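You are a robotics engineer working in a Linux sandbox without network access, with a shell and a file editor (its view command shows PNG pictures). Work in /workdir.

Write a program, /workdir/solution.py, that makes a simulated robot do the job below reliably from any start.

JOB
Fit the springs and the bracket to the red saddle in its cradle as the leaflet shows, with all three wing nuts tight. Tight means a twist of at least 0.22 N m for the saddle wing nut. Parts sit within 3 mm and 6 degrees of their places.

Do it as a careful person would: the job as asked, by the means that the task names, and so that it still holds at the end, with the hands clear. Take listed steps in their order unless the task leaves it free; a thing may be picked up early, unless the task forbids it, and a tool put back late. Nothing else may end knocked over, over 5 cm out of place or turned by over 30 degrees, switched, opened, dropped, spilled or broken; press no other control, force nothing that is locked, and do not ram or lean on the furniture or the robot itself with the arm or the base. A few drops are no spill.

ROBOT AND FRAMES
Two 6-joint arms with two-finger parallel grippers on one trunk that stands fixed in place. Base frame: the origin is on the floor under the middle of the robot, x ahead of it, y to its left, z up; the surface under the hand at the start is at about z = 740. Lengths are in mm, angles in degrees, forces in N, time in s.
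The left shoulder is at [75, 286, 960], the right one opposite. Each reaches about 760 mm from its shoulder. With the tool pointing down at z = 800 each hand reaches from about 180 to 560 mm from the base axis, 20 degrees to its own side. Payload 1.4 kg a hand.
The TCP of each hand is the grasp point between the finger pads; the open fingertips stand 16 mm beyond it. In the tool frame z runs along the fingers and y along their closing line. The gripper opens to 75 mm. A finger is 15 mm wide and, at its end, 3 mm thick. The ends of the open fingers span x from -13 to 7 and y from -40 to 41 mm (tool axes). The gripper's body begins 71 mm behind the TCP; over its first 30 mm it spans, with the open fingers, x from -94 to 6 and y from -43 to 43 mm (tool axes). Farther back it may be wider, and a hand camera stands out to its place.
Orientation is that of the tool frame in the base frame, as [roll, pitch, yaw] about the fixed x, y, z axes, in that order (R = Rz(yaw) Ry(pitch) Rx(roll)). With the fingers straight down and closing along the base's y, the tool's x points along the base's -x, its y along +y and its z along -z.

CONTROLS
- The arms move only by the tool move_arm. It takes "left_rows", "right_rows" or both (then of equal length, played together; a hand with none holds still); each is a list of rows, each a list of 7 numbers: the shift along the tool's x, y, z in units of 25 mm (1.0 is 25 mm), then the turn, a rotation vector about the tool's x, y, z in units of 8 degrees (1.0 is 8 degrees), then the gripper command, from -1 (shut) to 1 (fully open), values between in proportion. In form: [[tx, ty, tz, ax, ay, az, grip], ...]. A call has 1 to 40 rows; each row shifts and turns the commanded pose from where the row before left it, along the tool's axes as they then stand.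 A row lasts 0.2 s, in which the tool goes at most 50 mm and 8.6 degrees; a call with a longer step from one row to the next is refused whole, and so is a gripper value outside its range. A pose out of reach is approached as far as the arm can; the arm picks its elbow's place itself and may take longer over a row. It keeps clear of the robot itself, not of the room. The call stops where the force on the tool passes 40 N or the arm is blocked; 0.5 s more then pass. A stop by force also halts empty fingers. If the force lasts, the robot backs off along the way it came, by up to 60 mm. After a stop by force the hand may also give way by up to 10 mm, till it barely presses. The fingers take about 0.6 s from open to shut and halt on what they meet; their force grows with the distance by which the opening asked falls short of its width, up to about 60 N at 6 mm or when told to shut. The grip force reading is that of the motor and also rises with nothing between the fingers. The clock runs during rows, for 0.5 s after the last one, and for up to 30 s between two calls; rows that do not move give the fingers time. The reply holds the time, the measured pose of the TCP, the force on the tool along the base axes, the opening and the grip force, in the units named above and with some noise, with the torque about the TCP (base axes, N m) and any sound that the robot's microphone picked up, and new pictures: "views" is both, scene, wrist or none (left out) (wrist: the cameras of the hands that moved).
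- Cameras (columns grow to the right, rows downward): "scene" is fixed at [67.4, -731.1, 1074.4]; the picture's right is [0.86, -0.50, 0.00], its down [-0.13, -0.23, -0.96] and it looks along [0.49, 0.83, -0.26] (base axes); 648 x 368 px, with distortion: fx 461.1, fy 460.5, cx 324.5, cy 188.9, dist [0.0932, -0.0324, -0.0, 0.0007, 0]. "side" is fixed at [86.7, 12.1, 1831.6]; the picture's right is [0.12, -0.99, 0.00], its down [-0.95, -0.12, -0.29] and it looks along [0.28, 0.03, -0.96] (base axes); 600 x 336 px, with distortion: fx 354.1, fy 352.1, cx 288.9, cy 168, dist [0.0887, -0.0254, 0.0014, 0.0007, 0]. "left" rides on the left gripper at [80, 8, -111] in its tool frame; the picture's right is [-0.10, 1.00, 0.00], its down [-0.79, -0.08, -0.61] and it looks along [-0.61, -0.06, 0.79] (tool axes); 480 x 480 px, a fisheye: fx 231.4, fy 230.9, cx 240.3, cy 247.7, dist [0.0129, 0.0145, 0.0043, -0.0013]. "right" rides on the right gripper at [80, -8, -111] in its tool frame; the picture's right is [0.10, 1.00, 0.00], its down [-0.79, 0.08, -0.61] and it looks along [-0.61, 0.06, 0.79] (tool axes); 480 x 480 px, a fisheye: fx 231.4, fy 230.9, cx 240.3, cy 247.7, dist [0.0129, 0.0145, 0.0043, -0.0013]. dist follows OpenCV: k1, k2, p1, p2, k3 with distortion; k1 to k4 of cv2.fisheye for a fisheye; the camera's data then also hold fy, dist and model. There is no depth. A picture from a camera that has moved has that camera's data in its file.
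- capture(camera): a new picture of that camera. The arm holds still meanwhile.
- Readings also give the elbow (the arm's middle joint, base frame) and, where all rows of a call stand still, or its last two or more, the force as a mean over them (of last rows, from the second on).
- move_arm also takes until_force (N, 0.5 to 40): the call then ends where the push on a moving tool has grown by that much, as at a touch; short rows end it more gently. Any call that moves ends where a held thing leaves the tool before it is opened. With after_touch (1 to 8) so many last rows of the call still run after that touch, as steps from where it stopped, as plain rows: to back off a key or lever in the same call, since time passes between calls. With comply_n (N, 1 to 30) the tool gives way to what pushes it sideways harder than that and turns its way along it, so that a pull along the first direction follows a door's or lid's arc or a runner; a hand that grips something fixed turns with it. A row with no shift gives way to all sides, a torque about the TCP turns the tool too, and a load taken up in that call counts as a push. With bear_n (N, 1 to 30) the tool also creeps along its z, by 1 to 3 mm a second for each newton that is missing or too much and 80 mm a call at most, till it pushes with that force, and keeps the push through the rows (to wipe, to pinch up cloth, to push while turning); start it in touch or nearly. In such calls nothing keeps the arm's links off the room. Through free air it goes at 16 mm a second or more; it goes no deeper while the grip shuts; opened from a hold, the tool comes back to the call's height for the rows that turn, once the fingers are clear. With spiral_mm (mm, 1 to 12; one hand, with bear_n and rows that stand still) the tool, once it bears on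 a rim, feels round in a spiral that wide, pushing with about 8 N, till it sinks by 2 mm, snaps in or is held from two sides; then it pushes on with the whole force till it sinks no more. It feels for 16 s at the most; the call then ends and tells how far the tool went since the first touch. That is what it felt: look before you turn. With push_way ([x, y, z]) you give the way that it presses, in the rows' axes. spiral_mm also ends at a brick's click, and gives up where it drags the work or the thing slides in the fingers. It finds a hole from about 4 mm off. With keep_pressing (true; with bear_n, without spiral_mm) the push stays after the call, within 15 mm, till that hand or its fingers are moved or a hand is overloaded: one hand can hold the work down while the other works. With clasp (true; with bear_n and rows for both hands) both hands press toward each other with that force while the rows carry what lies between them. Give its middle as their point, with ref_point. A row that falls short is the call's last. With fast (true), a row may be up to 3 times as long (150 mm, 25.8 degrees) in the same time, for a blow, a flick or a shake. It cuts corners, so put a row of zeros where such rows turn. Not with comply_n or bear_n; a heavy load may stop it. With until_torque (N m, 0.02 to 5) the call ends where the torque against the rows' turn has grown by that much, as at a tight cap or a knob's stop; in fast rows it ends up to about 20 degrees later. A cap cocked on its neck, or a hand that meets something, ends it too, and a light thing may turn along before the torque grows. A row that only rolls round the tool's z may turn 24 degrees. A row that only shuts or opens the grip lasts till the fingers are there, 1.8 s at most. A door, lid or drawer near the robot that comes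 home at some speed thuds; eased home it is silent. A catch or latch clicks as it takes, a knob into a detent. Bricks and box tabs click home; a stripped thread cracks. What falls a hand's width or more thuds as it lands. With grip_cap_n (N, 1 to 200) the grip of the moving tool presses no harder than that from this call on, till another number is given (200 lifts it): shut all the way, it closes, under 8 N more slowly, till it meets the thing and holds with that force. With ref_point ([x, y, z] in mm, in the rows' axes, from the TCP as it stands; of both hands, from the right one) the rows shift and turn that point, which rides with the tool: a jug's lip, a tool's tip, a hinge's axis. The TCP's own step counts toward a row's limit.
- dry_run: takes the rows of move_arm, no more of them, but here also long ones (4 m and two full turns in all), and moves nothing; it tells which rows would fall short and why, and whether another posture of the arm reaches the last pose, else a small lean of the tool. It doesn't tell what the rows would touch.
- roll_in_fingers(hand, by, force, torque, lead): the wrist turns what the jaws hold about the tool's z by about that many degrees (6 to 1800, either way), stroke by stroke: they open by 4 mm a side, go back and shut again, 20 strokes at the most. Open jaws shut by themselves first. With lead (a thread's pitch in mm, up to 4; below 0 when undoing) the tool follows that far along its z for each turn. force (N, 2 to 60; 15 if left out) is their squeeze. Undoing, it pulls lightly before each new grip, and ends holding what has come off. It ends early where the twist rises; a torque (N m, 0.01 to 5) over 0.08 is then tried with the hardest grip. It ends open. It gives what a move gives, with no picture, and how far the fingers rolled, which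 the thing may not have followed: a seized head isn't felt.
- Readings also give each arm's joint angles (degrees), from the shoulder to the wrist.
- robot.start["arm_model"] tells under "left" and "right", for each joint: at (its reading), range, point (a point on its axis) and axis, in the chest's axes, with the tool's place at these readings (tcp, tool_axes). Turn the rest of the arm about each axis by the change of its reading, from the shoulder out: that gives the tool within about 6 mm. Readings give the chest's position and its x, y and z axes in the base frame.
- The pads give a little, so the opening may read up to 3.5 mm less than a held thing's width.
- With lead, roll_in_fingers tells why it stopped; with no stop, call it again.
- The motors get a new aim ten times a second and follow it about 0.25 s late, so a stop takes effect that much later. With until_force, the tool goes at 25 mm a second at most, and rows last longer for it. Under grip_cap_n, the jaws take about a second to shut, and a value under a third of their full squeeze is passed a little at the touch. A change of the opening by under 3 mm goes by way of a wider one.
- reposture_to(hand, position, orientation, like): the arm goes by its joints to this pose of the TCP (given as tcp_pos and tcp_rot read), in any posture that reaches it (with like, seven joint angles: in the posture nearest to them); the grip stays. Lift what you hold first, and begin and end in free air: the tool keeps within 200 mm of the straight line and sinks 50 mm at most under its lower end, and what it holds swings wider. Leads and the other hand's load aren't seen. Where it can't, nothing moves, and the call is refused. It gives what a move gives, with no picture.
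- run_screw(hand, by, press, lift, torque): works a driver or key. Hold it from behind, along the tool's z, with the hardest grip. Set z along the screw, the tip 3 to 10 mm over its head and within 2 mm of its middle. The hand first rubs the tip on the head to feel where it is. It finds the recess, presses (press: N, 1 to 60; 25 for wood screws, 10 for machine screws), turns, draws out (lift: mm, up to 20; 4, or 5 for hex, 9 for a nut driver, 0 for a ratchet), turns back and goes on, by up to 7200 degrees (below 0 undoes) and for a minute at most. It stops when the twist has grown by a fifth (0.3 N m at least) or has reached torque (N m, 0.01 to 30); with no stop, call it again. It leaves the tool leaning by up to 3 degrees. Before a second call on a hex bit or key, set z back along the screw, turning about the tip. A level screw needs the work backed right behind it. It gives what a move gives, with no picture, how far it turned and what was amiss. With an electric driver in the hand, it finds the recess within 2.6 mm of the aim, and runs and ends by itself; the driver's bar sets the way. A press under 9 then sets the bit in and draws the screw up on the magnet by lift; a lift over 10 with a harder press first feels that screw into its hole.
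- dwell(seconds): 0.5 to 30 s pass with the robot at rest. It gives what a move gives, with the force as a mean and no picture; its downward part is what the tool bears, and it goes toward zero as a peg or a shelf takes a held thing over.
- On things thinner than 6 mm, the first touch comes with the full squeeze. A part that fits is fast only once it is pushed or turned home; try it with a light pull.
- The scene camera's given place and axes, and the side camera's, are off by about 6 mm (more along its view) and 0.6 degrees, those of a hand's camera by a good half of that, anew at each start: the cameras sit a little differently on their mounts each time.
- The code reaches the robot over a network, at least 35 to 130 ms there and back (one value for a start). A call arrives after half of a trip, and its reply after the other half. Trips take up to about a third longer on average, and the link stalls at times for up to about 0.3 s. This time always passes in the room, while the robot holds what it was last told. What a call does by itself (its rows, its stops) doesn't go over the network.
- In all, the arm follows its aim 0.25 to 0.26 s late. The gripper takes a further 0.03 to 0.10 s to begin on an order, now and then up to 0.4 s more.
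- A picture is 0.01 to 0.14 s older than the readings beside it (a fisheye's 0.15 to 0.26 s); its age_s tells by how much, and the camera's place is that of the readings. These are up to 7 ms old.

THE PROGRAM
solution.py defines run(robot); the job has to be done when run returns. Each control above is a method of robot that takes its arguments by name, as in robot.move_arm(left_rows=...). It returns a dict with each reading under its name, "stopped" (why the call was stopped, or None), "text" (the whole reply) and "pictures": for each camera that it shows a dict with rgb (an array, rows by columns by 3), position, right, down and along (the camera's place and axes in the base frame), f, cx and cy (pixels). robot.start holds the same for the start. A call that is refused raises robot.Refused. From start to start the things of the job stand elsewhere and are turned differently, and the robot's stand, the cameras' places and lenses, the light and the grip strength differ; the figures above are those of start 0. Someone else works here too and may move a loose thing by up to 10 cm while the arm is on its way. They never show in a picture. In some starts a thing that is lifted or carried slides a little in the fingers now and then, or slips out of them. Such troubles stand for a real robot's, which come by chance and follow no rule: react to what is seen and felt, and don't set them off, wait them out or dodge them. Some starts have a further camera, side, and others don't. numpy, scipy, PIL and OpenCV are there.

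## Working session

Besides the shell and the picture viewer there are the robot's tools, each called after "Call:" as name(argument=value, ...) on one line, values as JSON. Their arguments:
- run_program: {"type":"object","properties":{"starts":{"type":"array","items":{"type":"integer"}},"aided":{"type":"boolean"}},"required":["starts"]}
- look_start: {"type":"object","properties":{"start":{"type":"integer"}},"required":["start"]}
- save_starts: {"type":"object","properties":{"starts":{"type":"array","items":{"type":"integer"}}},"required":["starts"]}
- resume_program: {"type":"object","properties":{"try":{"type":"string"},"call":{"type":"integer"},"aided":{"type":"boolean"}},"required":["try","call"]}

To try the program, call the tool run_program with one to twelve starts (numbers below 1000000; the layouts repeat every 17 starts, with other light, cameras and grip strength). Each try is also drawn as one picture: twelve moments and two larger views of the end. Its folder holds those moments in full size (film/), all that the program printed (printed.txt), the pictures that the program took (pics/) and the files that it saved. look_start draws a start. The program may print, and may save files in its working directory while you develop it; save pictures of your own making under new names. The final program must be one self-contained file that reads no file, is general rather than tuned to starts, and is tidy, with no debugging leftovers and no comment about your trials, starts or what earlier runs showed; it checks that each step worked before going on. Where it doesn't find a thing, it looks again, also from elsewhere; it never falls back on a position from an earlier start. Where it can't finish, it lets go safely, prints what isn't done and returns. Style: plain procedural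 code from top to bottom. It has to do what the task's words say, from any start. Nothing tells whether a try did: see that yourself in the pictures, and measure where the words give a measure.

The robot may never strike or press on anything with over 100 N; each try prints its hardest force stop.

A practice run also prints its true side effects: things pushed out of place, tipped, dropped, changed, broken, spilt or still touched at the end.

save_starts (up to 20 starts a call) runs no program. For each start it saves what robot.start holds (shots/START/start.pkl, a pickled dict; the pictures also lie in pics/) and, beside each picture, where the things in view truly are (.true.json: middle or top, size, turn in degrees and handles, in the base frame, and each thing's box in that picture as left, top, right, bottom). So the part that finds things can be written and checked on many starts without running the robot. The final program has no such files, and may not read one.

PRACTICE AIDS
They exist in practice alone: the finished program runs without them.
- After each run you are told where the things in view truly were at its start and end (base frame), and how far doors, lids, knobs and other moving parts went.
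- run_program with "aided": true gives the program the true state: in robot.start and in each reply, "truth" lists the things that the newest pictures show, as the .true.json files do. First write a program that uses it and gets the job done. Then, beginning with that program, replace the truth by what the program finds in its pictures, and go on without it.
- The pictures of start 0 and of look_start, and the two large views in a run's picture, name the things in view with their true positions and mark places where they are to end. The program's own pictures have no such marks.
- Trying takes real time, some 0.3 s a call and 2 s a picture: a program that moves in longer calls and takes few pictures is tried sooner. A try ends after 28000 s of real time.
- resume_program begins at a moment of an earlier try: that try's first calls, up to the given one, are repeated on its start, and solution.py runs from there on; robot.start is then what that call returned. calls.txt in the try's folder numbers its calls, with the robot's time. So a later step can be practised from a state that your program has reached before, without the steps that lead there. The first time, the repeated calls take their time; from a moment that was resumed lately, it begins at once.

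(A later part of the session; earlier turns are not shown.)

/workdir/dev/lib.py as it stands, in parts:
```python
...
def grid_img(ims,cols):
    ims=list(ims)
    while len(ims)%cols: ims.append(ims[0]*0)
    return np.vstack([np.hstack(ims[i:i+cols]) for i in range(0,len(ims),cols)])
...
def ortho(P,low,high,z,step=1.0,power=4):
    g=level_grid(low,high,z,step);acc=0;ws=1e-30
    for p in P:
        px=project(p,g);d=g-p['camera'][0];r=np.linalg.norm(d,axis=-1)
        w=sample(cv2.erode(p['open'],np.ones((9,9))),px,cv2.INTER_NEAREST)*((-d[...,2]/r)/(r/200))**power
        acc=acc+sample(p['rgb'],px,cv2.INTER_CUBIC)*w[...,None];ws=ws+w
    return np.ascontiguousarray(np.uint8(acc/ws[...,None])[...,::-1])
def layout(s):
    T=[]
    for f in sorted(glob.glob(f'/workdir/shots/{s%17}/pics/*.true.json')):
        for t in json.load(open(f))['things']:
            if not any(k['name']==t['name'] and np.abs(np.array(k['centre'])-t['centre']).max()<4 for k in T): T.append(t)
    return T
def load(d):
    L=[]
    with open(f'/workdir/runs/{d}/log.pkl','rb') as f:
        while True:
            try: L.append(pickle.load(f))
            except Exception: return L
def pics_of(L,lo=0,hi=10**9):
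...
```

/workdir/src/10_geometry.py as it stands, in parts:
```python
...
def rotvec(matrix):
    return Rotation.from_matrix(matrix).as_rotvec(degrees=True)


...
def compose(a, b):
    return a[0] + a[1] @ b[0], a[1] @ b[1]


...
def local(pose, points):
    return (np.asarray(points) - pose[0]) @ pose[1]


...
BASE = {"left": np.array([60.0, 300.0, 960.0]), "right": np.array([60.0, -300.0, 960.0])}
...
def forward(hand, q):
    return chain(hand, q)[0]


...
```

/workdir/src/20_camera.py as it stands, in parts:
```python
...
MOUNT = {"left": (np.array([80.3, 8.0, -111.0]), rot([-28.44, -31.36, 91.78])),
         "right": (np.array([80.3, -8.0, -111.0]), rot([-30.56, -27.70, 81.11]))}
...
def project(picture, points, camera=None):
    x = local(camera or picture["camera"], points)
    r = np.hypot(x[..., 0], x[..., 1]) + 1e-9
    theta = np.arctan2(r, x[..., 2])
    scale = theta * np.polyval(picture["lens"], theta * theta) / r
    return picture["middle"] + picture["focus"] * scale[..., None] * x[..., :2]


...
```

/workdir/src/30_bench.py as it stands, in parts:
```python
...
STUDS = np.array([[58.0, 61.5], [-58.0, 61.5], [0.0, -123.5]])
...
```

View /workdir/start0/pics/000_scene.png

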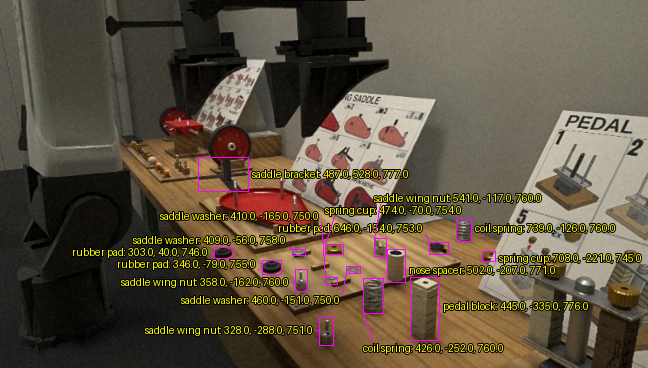

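```bash
cd /workdir && cat dev/t_ortho.py dev/moved.py; cat tmp/b.py; ls runs/006_start17 runs/006_start17/pics | head -100; ls shots/0 shots/0/pics; ls tmp/o1 tmp/o2
```

```text
exec(open('dev/lib.py').read())
def ortho(P,low,high,z,step=1.0,power=4):
    g=level_grid(low,high,z,step);acc=0;ws=1e-30
    for p in P:
        px=project(p,g);d=g-p['camera'][0];r=np.linalg.norm(d,axis=-1)
        w=sample(cv2.erode(p['open'],np.ones((9,9))),px,cv2.INTER_NEAREST)*((-d[...,2]/r)/(r/200))**power
        acc=acc+sample(p['rgb'],px,cv2.INTER_CUBIC)*w[...,None];ws=ws+w
    return np.ascontiguousarray(np.uint8(acc/ws[...,None])[...,::-1])
if __name__=='__main__':
    ims=[]
    for s in map(int,sys.argv[1:]):
        P,T=old_pics(s)
        for Q in (P[:27],P[27:]):
            im=ortho(Q,(200,-400),(750,550),752)
            for t in T: cv2.drawMarker(im,(int(t['centre'][1]+400),int(t['centre'][0]-200)),(0,255,0),0,8)
            ims.append(im)
    cv2.imwrite('tmp/a.png',grid_img(ims,2))
exec(open('dev/lib.py').read())
for d in sys.argv[1:]:
    L=load(d);T=layout(int(d.split('start')[1]));prev=None
    for e in L:
        if e['kind']=='pic':
            for t in e['truth']:
                if any(k['name']==t['name'] for k in T) and not any(k['name']==t['name'] and np.abs(np.array(k['centre'])-t['centre']).max()<2 for k in T):
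                    T.append(t);print(d,e['n'],e['hand'],t['name'],t['centre'],t['tilt'],'from',forward(prev['hand'],prev['q'])[0],prev['q'],'to',forward(e['hand'],e['q'])[0],e['q'])
            prev=e
exec(open('dev/lib.py').read())
def studs_outline(eye):
    out=[]
    for xy in STUDS:
        o=np.array([*xy,STUD_TOP]);p,t,n,c=part_outline('stud',eye-o)[0];out.append((p+o,t,n,c))
    return out
Q=[]
for s in (17,18,24,27):
    P=pics_of(load(f'006_start{s}'),0,72 if s!=18 else 49)
    S,sup=fit_pose(studs_outline,bench['frame'],[p for p in P if np.linalg.norm(p['camera'][0]-bench['frame'][0]-[0,0,800])<330],[20,20,.001,.001,.001,5],[5,4,3,2,1.5]);print(S[0])
    Q+=[dict(p,camera=compose(invert(S),p['camera'])) for p in P]
def rob(A,b):
    w=np.ones(len(b))
    for _ in range(15):
        x=np.linalg.lstsq(A*w[:,None],b*w,rcond=None)[0];r=A@x-b;w=1/np.sqrt(1+(r/.4)**2)
    return x,np.median(abs(r)),len(b)
pts,out=saddle_rim(180);bl=(pts[:,1]-out[:,1]*70-60)/-176;bl=np.r_[np.zeros(90),np.linspace(0,1,30),np.ones(30),np.linspace(1,0,30)]
A=[];b=[]
for p in Q:
    far=np.flatnonzero((unit(pts-p['camera'][0])*out).sum(1)>0)
    m,st,sl=find_edges(p,pts[far],np.cross(UP,out[far]),out[far],'red',3)
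    for i,a,s_,c in zip(far,m,st,sl):
        if s_>.1: A.append([c[1]*(1-bl[i]),c@out[i]*(1-bl[i]),c[1]*bl[i],c@out[i]*bl[i],c[2]]);b.append(a)
print(rob(np.array(A),np.array(b)))
for x0,x1,y0,y1,top in BLOCKS+[(TABLE_FRONT,TABLE_BACK,-470,-220,740)]:
    c=[(x0,y0,top),(x1,y0,top),(x1,y1,top),(x0,y1,top),(x0,y0,top)]
    for k,nm in enumerate(('y0','x1','y1','x0')):
        pts,tg=polyline(c[k:k+2],3);out=np.cross(tg,UP);A=[];b=[]
        for p in Q:
            m,st,sl=find_edges(p,pts,tg,out,'colour',4);ok=(st>.07)&(np.linalg.norm(pts-p['camera'][0],axis=1)<280)
            A+=list(np.c_[(sl*out).sum(1),sl[:,2]][ok]);b+=list(m[ok])
        if len(b)>5: print(top,nm,eval(nm),rob(np.array(A),np.array(b)),rob(np.array(A)[:,:1],np.array(b))[0])
runs/006_start17:
calls.txt
film
film.png
log.pkl
log.txt
pics
printed.txt
solution.py

runs/006_start17/pics:
000_left.json
000_left.png
000_right.json
000_right.png
000_scene.json
000_scene.png
000_side.json
000_side.png
003_left.json
003_left.png
006_left.json
006_left.png
009_left.json
009_left.png
011_left.json
011_left.png
015_right.json
015_right.png
017_right.json
017_right.png
020_right.json
020_right.png
022_right.json
022_right.png
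025_right.json
025_right.png
027_right.json
027_right.png
030_right.json
030_right.png
032_right.json
032_right.png
034_right.json
034_right.png
037_right.json
037_right.png
039_right.json
039_right.png
042_right.json
042_right.png
044_right.json
044_right.png
046_right.json
046_right.png
050_left.json
050_left.png
053_left.json
053_left.png
056_left.json
056_left.png
058_left.json
058_left.png
061_left.json
061_left.png
063_left.json
063_left.png
066_left.json
066_left.png
068_left.json
068_left.png
070_left.json
070_left.png
073_left.json
073_left.png
076_left.json
076_left.png
078_left.json
078_left.png
080_left.json
080_left.png
082_left.json
082_left.png
085_left.json
085_left.png
087_left.json
087_left.png
090_left.json
090_left.png
092_left.json
092_left.png
094_left.json
094_left.png
098_right.json
098_right.png
100_right.json
100_right.png
103_right.json
103_right.png
105_right.json
shots/0:
pics
start.pkl

shots/0/pics:
000_left.json
000_left.png
000_left.true.json
000_right.json
000_right.png
000_right.true.json
000_scene.json
000_scene.png
000_scene.true.json
000_side.json
000_side.png
000_side.true.json
tmp/o1
tmp/o2
```

```bash
cd /workdir && rm -f tmp/a.png && cat > tmp/c.py <<'E'
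exec(open('dev/lib.py').read())
L=load('006_start17');P=pics_of(L,0,59)
im=ortho(P[8:],(230,-400),(780,620),750,0.7)
cv2.imwrite('tmp/a.png',im[::-1,::-1])
for s in range(17):
    T=layout(s);c=np.array([t for t in T if t['name']=='red saddle'][0]['centre'])
    print(s,c[:2],'studs rL',[int(np.linalg.norm(c[:2]+x-BASE['left'][:2])) for x in STUDS],'rR',[int(np.linalg.norm(c[:2]+x-BASE['right'][:2])) for x in STUDS],len(T))
    print('    ',' '.join('%s:%d/%d%s'%(t['name'].split()[-1][:4],np.linalg.norm((t['centre']-BASE['left'])[:2]),np.linalg.norm((t['centre']-BASE['right'])[:2]),'(t%d)'%t['tilt'] if t['tilt']>3 else '') for t in sorted(T,key=lambda t:t['name']) if t['name'] in ('rubber pad','coil spring','nose spacer','spring cup','saddle bracket','saddle washer','saddle wing nut')))
E
python tmp/c.py
```

```text
Traceback (most recent call last):
  File "/workdir/tmp/c.py", line 6, in <module>
    T=layout(s);c=np.array([t for t in T if t['name']=='red saddle'][0]['centre'])
                           ~~~~~~~~~~~~~~~~~~~~~~~~~~~~~~~~~~~~~~~~~^^^
IndexError: list index out of range
```

View /workdir/tmp/a.png

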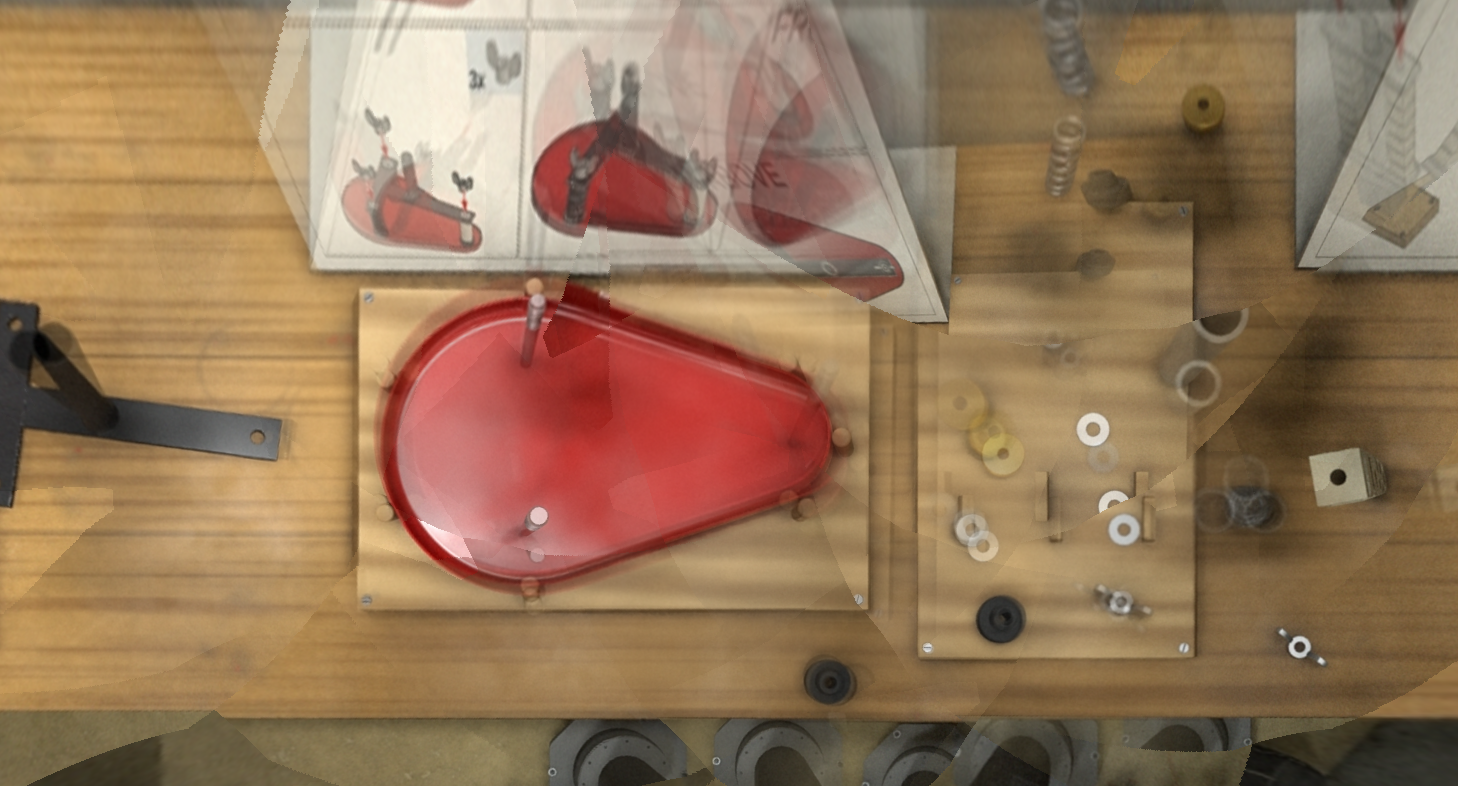

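```bash
cd /workdir && rm -f tmp/a.png && cat runs/006_start17/log.txt | head -20 && cat > tmp/c.py <<'E'
exec(open('dev/lib.py').read())
L=load('006_start17');P=pics_of(L,0,59)
ims=[]
for p in P[8:]:
    im=ortho([p],(280,-360),(760,60),750,1.3)
    for t in p['truth']: cv2.drawMarker(im,(int((t['centre'][1]+360)/1.3),int((t['centre'][0]-280)/1.3)),(0,255,0),0,6)
    im=np.ascontiguousarray(im[::-1,::-1]);cv2.putText(im,'%d %s'%(p['n'],p['hand']),(4,14),0,.5,(0,255,255));ims.append(im)
    print(p['n'],p['hand'],p['lag'])
cv2.imwrite('tmp/a.png',grid_img(ims[:10]+ims[-5:],5))
E
python tmp/c.py
```

```text
[18 37] rough True 1749 [465.71 189.39  -2.24] [-0.    0.    1.03] 0.73
[59 103] cal True 27.21 6481 [465.58 189.97   1.91] [0.   0.   0.79] 0.48
[59 103] [ -0.44  -0.55  -0.62  -2.38  -1.96   2.09   0.     0.07   0.05   0.42   1.07   0.     0.13   0.02   0.     0.     0.08   0.04   2.37   0.42   1.9   -0.25   0.25  -0.03 -11.63  -3.26   2.24]
[59 103] [  0.46  -0.68   0.12  -3.     0.71   3.61   0.     0.06   0.05   0.45   0.86   0.     0.15   0.01   0.     0.     0.07   0.06   4.48   5.97  -2.07  -0.16   0.14  -0.28 -11.36  -4.79   3.87]
[73 138] closeup saddle bracket [487.0, 528.0, 777.0] 0
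[74 140] STOPPED stopped in row 7 (left hand): the arm was blocked; the commanded pose is now the measured one
[75 140] closeup saddle bracket [487.0, 528.0, 777.0] 0
[77 144] closeup saddle bracket [487.0, 528.0, 777.0] 0
[80 151] closeup saddle wing nut [358.0, -162.0, 760.0] 0
[82 154] closeup saddle wing nut [358.0, -162.0, 760.0] 0
[84 157] closeup saddle wing nut [358.0, -162.0, 760.0] 0
[86 160] closeup saddle wing nut [541.0, -117.0, 760.0] 0
[88 162] closeup saddle wing nut [541.0, -117.0, 760.0] 0
[90 166] closeup saddle wing nut [541.0, -117.0, 760.0] 0
[92 171] closeup rubber pad [303.0, 40.0, 746.0] 0
[94 173] closeup rubber pad [303.0, 40.0, 746.0] 0
[96 176] closeup rubber pad [303.0, 40.0, 746.0] 0
[98 179] closeup spring cup [474.0, -70.0, 754.0] 0
[100 181] closeup spring cup [474.0, -70.0, 754.0] 0
[102 185] closeup spring cup [474.0, -70.0, 754.0] 0
20 right [-0.13  0.41 -0.48  0.07 -0.17 -0.23]
22 right [-0.08  0.54 -0.21 -0.24 -0.16 -0.04]
24 right [ 0.13  0.16  1.82 -1.63  0.2   0.2 ]
26 right [-0.01 -1.46  0.4  -0.99  0.13  0.36]
28 right [ 0.15 -0.84 -0.11 -0.28 -0.48 -0.29]
30 right [-0.25 -0.51  0.98 -0.66 -0.47  0.28]
32 right [ 0.07 -0.44  1.06 -0.93  0.35 -0.39]
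34 right [-0.09  0.45  0.41 -0.36 -0.2   0.44]
36 right [ 0.05 -0.26  0.87 -0.72  0.3  -0.03]
38 right [-0.14 -0.83  1.57 -0.95 -0.28  0.48]
41 left [-0.07  1.37 -1.48  0.16  0.48 -0.25]
43 left [ 0.25 -0.88  0.4  -0.29  0.58 -0.33]
45 left [-0.29  0.77  0.29 -0.1  -0.64  0.1 ]
47 left [ 0.15  0.94  0.01  0.05  0.12 -0.48]
49 left [ 0.1   0.76  0.24 -0.27  0.32 -0.37]
51 left [ -2.45   0.15  -1.47 -11.83   9.88  -4.78]
53 left [-0.25 -0.2   0.27 -0.41  0.53  0.14]
55 left [-0.27 -0.06  0.29 -0.4  -0.43  0.32]
57 left [-0.21  1.04 -1.09  0.33  0.42 -0.21]
59 left [ 0.06 -0.96  1.41 -1.22  0.6  -0.38]
```

View /workdir/tmp/a.png

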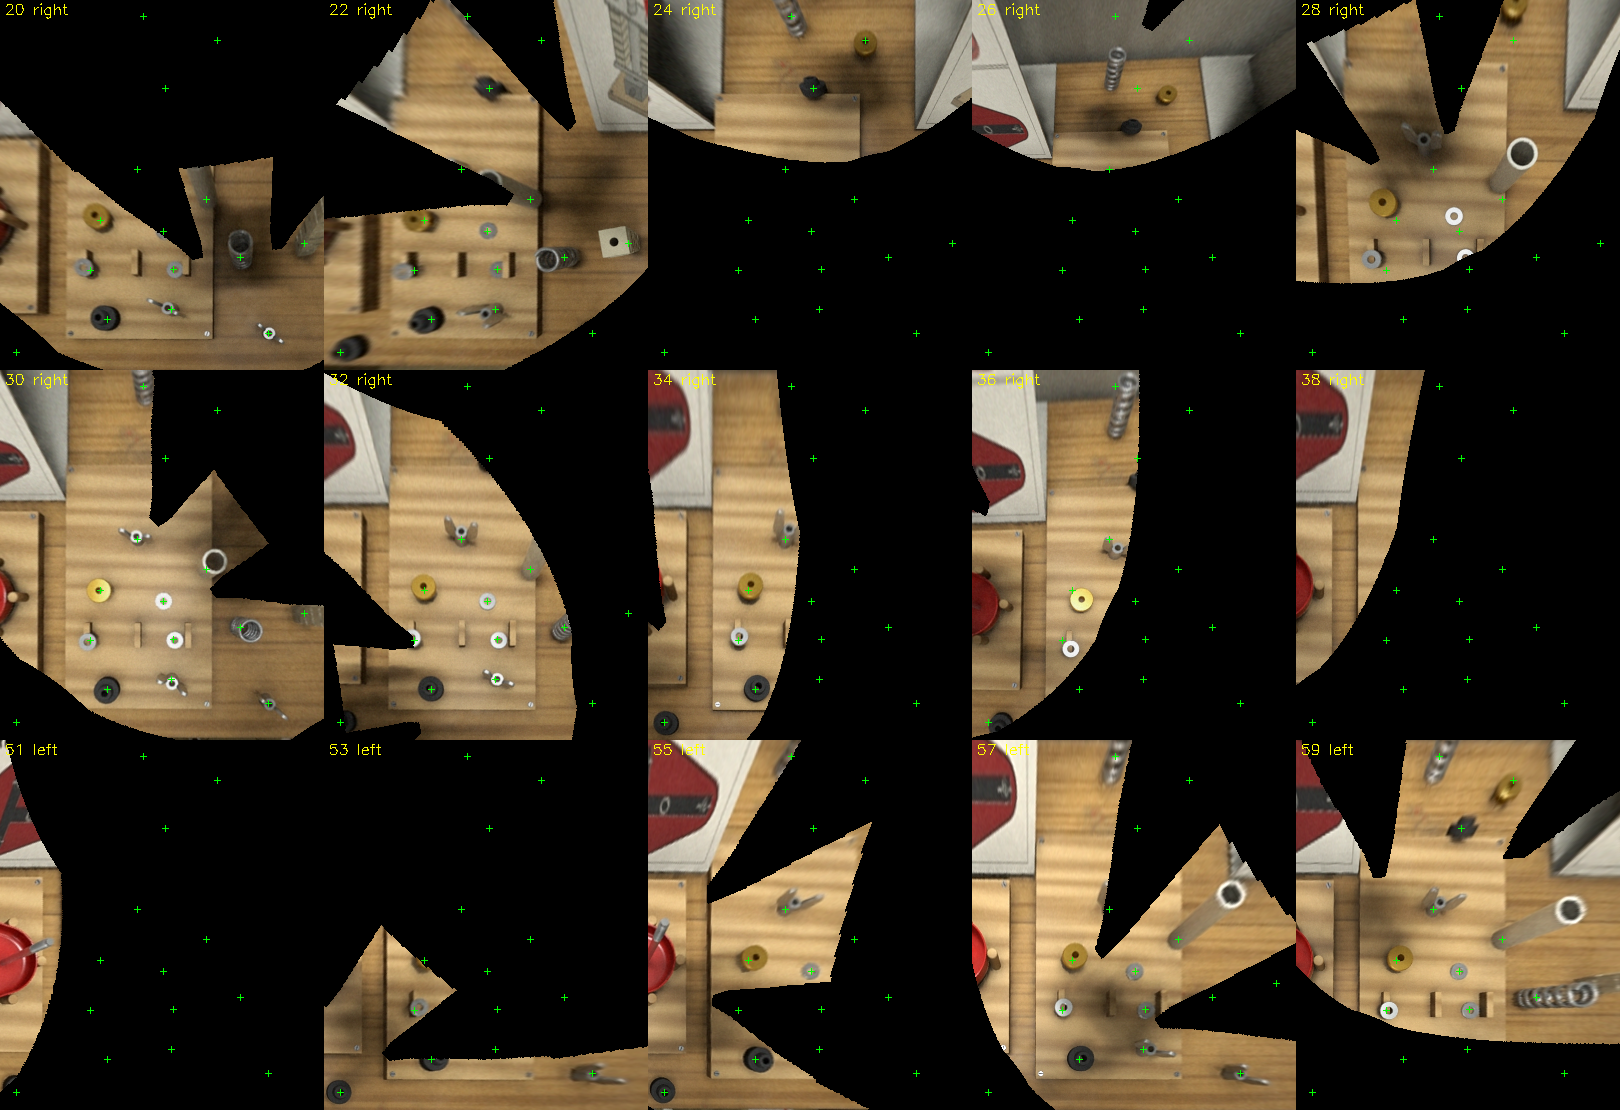

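```bash
cd /workdir && cat > tmp/c.py <<'E'
exec(open('dev/lib.py').read())
for s in (17,24,27):
  L=load('006_start%d'%s)
  for e in L:
    if e['kind']=='pic' and e['n']<60:
        h=e['hand'];sh=e['shot'];c=compose(forward(h,e['q']),MOUNT[h]);R=np.array([sh['right'],sh['down'],sh['along']]).T
        print(s,e['n'],h,local(forward(h,e['q']),sh['position']),rotvec(R@c[1].T),sh.get('age_s'),e['q'],e['lag'])
E
python tmp/c.py | head -48; sed -n 20,40p runs/006_start17/calls.txt | cut -c1-200
```

```text
17 3 left [  80.89    8.47 -111.2 ] [-0.07  0.   -0.02] 0.186 [-49.75  19.66  85.28  60.36   0.14  -0.25] [-0.25  0.34 -0.28 -0.36 -0.14  0.25]
17 5 left [  81.43    7.79 -110.58] [-0.12  0.02  0.08] 0.2 [-54.82  26.57  80.38  62.03 -19.58  59.67] [-0.18  0.43 -0.38 -0.03 -0.42  0.33]
17 7 left [  79.9     8.3  -111.24] [-0.05  0.02  0.03] 0.183 [-15.15  25.77  77.74  55.28  19.48 -59.65] [ 0.15 -0.77  0.26 -0.28  0.52 -0.35]
17 9 left [  80.22    8.83 -111.06] [-0.04 -0.02  0.04] 0.2 [-10.02  10.51  94.83  59.76   0.54  -0.21] [ 0.02 -0.51  0.17  0.24 -0.54  0.21]
17 12 right [  80.98   -7.16 -110.89] [-0.06 -0.04  0.07] 0.209 [49.9  19.42 85.54 60.34 -0.18 -0.29] [ 0.1   0.58 -0.54 -0.34  0.18  0.29]
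17 14 right [  80.12   -7.17 -110.53] [-0.01 -0.01  0.05] 0.223 [ 54.89  26.45  80.27  62.06  19.67 -59.77] [ 0.11  0.55 -0.27 -0.06  0.33 -0.23]
17 16 right [  81.05   -8.18 -110.43] [-0.14  0.03  0.  ] 0.206 [ 15.09  25.75  78.13  55.38 -19.44  59.54] [-0.09 -0.75 -0.13 -0.38 -0.56  0.46]
17 18 right [  81.32   -7.56 -110.57] [-0.09 -0.04  0.01] 0.224 [10.22 10.7  94.6  59.91 -0.12  0.31] [-0.22 -0.7   0.4   0.09  0.12 -0.31]
17 20 right [  81.17   -7.61 -110.3 ] [-0.08 -0.06  0.05] 0.205 [ 7.85 39.01 91.88 51.43 -0.42 -1.95] [-0.13  0.41 -0.48  0.07 -0.17 -0.23]
17 22 right [  80.67   -6.93 -110.75] [-0.09 -0.02 -0.02] 0.216 [  1.85  44.94  76.04  50.85 -15.4  -51.33] [-0.08  0.54 -0.21 -0.24 -0.16 -0.04]
17 24 right [  81.2    -7.5  -111.05] [-0.06  0.03  0.05] 0.213 [ 9.18 66.26 41.64 38.47 -0.25 -2.93] [ 0.13  0.16  1.82 -1.63  0.2   0.2 ]
17 26 right [  80.58   -7.85 -110.07] [ 0.07 -0.25  0.09] 0.201 [18.8  76.6  21.89 49.99  8.19 26.33] [-0.01 -1.46  0.4  -0.99  0.13  0.36]
17 28 right [  81.03   -7.62 -110.84] [-0.01 -0.01  0.04] 0.212 [22.3  66.6  40.84 60.74  0.07 -2.54] [ 0.15 -0.84 -0.11 -0.28 -0.48 -0.29]
17 30 right [  80.94   -8.22 -110.2 ] [-0.06 -0.03  0.03] 0.197 [  3.72  66.08  39.74  82.81 -19.38  47.74] [-0.25 -0.51  0.98 -0.66 -0.47  0.28]
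17 32 right [  80.24   -6.99 -110.45] [-0.01  0.    0.08] 0.222 [ 49.32  41.2   88.34  57.8   13.49 -44.78] [ 0.07 -0.44  1.06 -0.93  0.35 -0.39]
17 34 right [  80.81   -7.37 -110.57] [-0.05  0.05  0.01] 0.205 [48.59 48.79 69.99 52.82 -0.36 -3.77] [-0.09  0.45  0.41 -0.36 -0.2   0.44]
17 36 right [  80.71   -7.11 -110.42] [-0.07  0.   -0.03] 0.207 [ 42.88  70.62  30.11  67.76  11.11 -27.35] [ 0.05 -0.26  0.87 -0.72  0.3  -0.03]
17 38 right [  81.19   -7.52 -110.6 ] [ 0.   -0.02  0.07] 0.227 [42.31 69.91 28.21 59.18 -6.64  9.39] [-0.14 -0.83  1.57 -0.95 -0.28  0.48]
17 41 left [  79.41    8.62 -110.98] [-0.12  0.02  0.06] 0.188 [28.07 58.85 44.12 74.16  1.35 -3.03] [-0.07  1.37 -1.48  0.16  0.48 -0.25]
17 43 left [  79.28    7.26 -111.14] [-0.07  0.02  0.06] 0.188 [ 39.83  45.02  78.58  48.3   19.62 -50.16] [ 0.25 -0.88  0.4  -0.29  0.58 -0.33]
17 45 left [  81.12    8.57 -110.95] [-0.03 -0.01  0.03] 0.195 [-19.27  50.22  70.12  65.14 -12.06  41.62] [-0.29  0.77  0.29 -0.1  -0.64  0.1 ]
17 47 left [  80.32    8.91 -111.37] [-0.06  0.02  0.04] 0.177 [-6.46 39.56 87.47 34.1   1.73 -1.95] [ 0.15  0.94  0.01  0.05  0.12 -0.48]
17 49 left [  79.76    8.47 -111.1 ] [-0.01  0.02 -0.02] 0.178 [ -0.1   31.68 102.06  50.46  11.41 -27.63] [ 0.1   0.76  0.24 -0.27  0.32 -0.37]
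17 51 left [  79.78    8.4  -111.07] [-0.03  0.01  0.02] 0.172 [ -0.29  54.35  64.39  78.72  12.78 -53.26] [ -2.45   0.15  -1.47 -11.83   9.88  -4.78]
17 53 left [  80.8     8.61 -111.14] [-0.08 -0.02  0.05] 0.176 [-39.13  48.26  74.07  60.32   1.39  -1.93] [-0.25 -0.2   0.27 -0.41  0.53  0.14]
17 55 left [  80.83    8.25 -110.62] [-0.08  0.04  0.03] 0.187 [-41.92  43.1   81.3   39.58 -10.69  30.7 ] [-0.27 -0.06  0.29 -0.4  -0.43  0.32]
17 57 left [  81.14    8.86 -111.13] [-0.07  0.06  0.03] 0.175 [-48.03  65.03  40.06  61.66   1.63  -1.59] [-0.21  1.04 -1.09  0.33  0.42 -0.21]
17 59 left [  80.56    8.85 -111.42] [-0.07 -0.    0.06] 0.196 [-31.67  62.65  47.    43.99  14.24 -24.54] [ 0.06 -0.96  1.41 -1.22  0.6  -0.38]
24 3 left [  81.21    8.26 -111.2 ] [-0.04  0.08 -0.01] 0.21 [-49.61  18.96  85.89  59.74   0.22  -0.3 ] [-0.39  1.04 -0.89  0.26 -0.22  0.3 ]
24 5 left [  81.17    7.81 -110.81] [-0.05  0.07 -0.05] 0.202 [-54.66  26.36  80.23  61.73 -19.56  59.93] [-0.34  0.64 -0.23  0.27 -0.44  0.07]
24 7 left [  79.53    8.42 -111.43] [ 0.02  0.03 -0.07] 0.212 [-15.08  25.63  78.43  54.8   19.58 -59.62] [ 0.08 -0.63 -0.43  0.2   0.42 -0.38]
24 9 left [  80.33    8.71 -111.31] [-0.06  0.03 -0.03] 0.206 [-10.15  10.78  94.31  59.91   0.21   0.05] [ 0.15 -0.78  0.69  0.09 -0.21 -0.05]
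24 12 right [  81.24   -7.49 -110.53] [-0.06  0.01 -0.1 ] 0.239 [49.91 19.63 85.33 60.24 -0.05  0.21] [ 0.09  0.37 -0.33 -0.24  0.05 -0.21]
24 14 right [  80.2    -6.85 -110.69] [-0.06  0.02 -0.03] 0.241 [ 54.78  26.75  79.96  62.07  19.46 -59.71] [ 0.22  0.25  0.04 -0.07  0.54 -0.29]
24 16 right [  81.04   -8.28 -110.59] [-0.09 -0.01  0.  ] 0.217 [ 15.4   25.42  78.58  55.2  -19.37  59.74] [-0.4  -0.42 -0.58 -0.2  -0.63  0.26]
24 18 right [  81.21   -7.85 -110.73] [-0.03  0.01 -0.07] 0.234 [10.43 10.38 95.26 59.36 -0.19  0.42] [-0.43 -0.38 -0.26  0.64  0.19 -0.42]
24 20 right [  81.57   -7.53 -109.89] [-0.07  0.05 -0.01] 0.212 [ 19.96  28.17 108.56  40.25  -0.38   2.26] [-0.31  0.3   0.27  0.15 -0.09 -0.32]
24 22 right [  80.88   -7.25 -110.47] [-0.07 -0.03 -0.04] 0.222 [  9.69  31.18  99.01  36.99 -14.82 -47.49] [-0.39  0.87 -1.08  0.36 -0.65 -0.33]
24 24 right [  81.11   -7.93 -110.5 ] [-0.08  0.04 -0.02] 0.216 [15.4  63.79 42.69 45.01 -0.32  0.88] [ 0.05  0.14  1.01 -0.49  0.35  0.28]
24 26 right [  81.3    -8.12 -110.93] [-0.06 -0.01 -0.05] 0.227 [25.33 67.96 34.09 44.3   8.7  31.36] [-0.3   0.04  1.19 -0.69  0.27 -0.04]
24 28 right [  81.05   -7.86 -110.6 ] [-0.04  0.   -0.01] 0.215 [31.16 60.93 50.8  56.16  0.01  1.92] [ 0.02 -0.5  -0.56  0.5  -0.23 -0.42]
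24 30 right [  80.69   -8.43 -110.21] [-0.06 -0.04 -0.01] 0.221 [ 12.27  54.28  66.8   63.59 -19.12  50.64] [-0.15 -1.13  0.28  0.17 -0.58  0.39]
24 32 right [  80.44   -7.12 -110.49] [-0.01  0.02  0.02] 0.209 [ 63.69  36.01  94.32  51.76  13.32 -38.47] [-0.09  0.53  1.35 -1.01  0.47 -0.62]
24 34 right [  80.81   -7.71 -110.53] [-0.04  0.05  0.03] 0.239 [59.65 47.83 70.08 48.49  0.14  1.41] [-0.13  0.54  0.83 -0.36 -0.3   0.46]
24 36 right [  80.64   -7.41 -110.57] [-0.05  0.   -0.04] 0.217 [ 53.01  60.87  46.98  55.67  11.74 -21.44] [-0.67 -0.94  3.36 -1.94  0.15 -0.86]
24 38 right [  81.05   -7.8  -110.78] [-0.01 -0.01 -0.02] 0.224 [ 46.58  63.6   40.61  48.5  -12.18  27.43] [-0.25  0.6  -0.31  0.01 -0.44  0.43]
24 41 left [  79.92    8.5  -110.72] [-0.05 -0.07  0.03] 0.191 [36.68 61.77 38.75 80.19 -0.07 -2.42] [ 0.23  0.24  0.79 -1.    0.03 -0.28]
24 43 left [  79.24    7.82 -111.  ] [-0.03 -0.01 -0.05] 0.208 [ 49.39  36.41  90.35  42.31  17.69 -49.03] [ 0.33  0.84  0.28 -0.31  0.64  0.13]
20 42.9 s capture
21 45.4 s move_arm
22 45.5 s capture
23 48.0 s move_arm
24 48.0 s capture
25 49.9 s move_arm
26 50.0 s capture
27 52.3 s move_arm
28 52.4 s capture
29 55.6 s move_arm
30 55.7 s capture
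31 60.4 s move_arm
32 60.5 s capture
33 63.0 s move_arm
34 63.1 s capture
35 65.0 s move_arm
36 65.0 s capture
37 67.5 s move_arm
38 67.6 s capture
39 73.3 s move_arm
40 76.3 s move_armException ignored on flushing sys.stdout:
BrokenPipeError: [Errno 32] Broken pipe
```

```bash
cd /workdir && rm -f tmp/a.png && cat > tmp/c.py <<'E'
exec(open('dev/lib.py').read())
L=load('006_start17');P=pics_of(L,24,38)
ims=[]
for p in P:
    im=np.ascontiguousarray(p['rgb'][...,::-1])
    for t in p['truth']: cv2.drawMarker(im,tuple(int(v) for v in project(p,np.array(t['centre']))),(0,255,0),0,8)
    cv2.putText(im,'%d %s'%(p['n'],p['hand']),(4,14),0,.5,(0,255,255));ims.append(im)
    print(p['n'],p['camera'][0],p['tool'][0],p['middle'],p['focus'],forward(p['hand'],p['q'])[0])
cv2.imwrite('tmp/a.png',grid_img(ims,4))
E
python tmp/c.py; cat runs/006_start17/pics/032_right.json | head -c 900
```

```text
24 [ 525.38 -225.84  870.7 ] [ 658.39 -203.2   828.58] [240.3 247.7] [231.4 230.9] [ 662.2 -204.2  823.7]
26 [512.4  -85.86 869.23] [ 645.08 -100.16  822.66] [240.3 247.7] [231.4 230.9] [ 648.9 -104.2  818. ]
28 [ 436.86 -143.26  894.87] [ 538.87 -102.13  806.11] [240.3 247.7] [231.4 230.9] [ 542.1 -104.6  804.4]
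30 [ 461.2  -162.23  975.48] [ 504.08 -184.84  842.71] [240.3 247.7] [231.4 230.9] [ 504.6 -185.   844.8]
32 [ 327.13 -125.76  955.07] [339.68 -67.37 826.96] [240.3 247.7] [231.4 230.9] [347.5 -71.3 826.3]
34 [286.   -34.61 921.58] [353.34  45.64 826.7 ] [240.3 247.7] [231.4 230.9] [361.6  39.2 824.4]
36 [408.97 -52.47 922.04] [475.4   27.11 825.97] [240.3 247.7] [231.4 230.9] [483.1  22.1 824.6]
38 [361.92  30.29 910.63] [456.09 110.39 842.12] [240.3 247.7] [231.4 230.9] [464.4 103.8 838.8]
{"position": [521.7, -100.9, 867.8], "right": [0.0516, 0.996, 0.0733], "down": [0.3346, -0.0864, 0.9384], "along": [0.9409, -0.0239, -0.3378], "f": 231.4, "cx": 240.3, "cy": 247.7, "fy": 230.9, "dist": [0.0129, 0.0145, 0.0043, -0.0013], "model": "fisheye", "age_s": 0.201}
```

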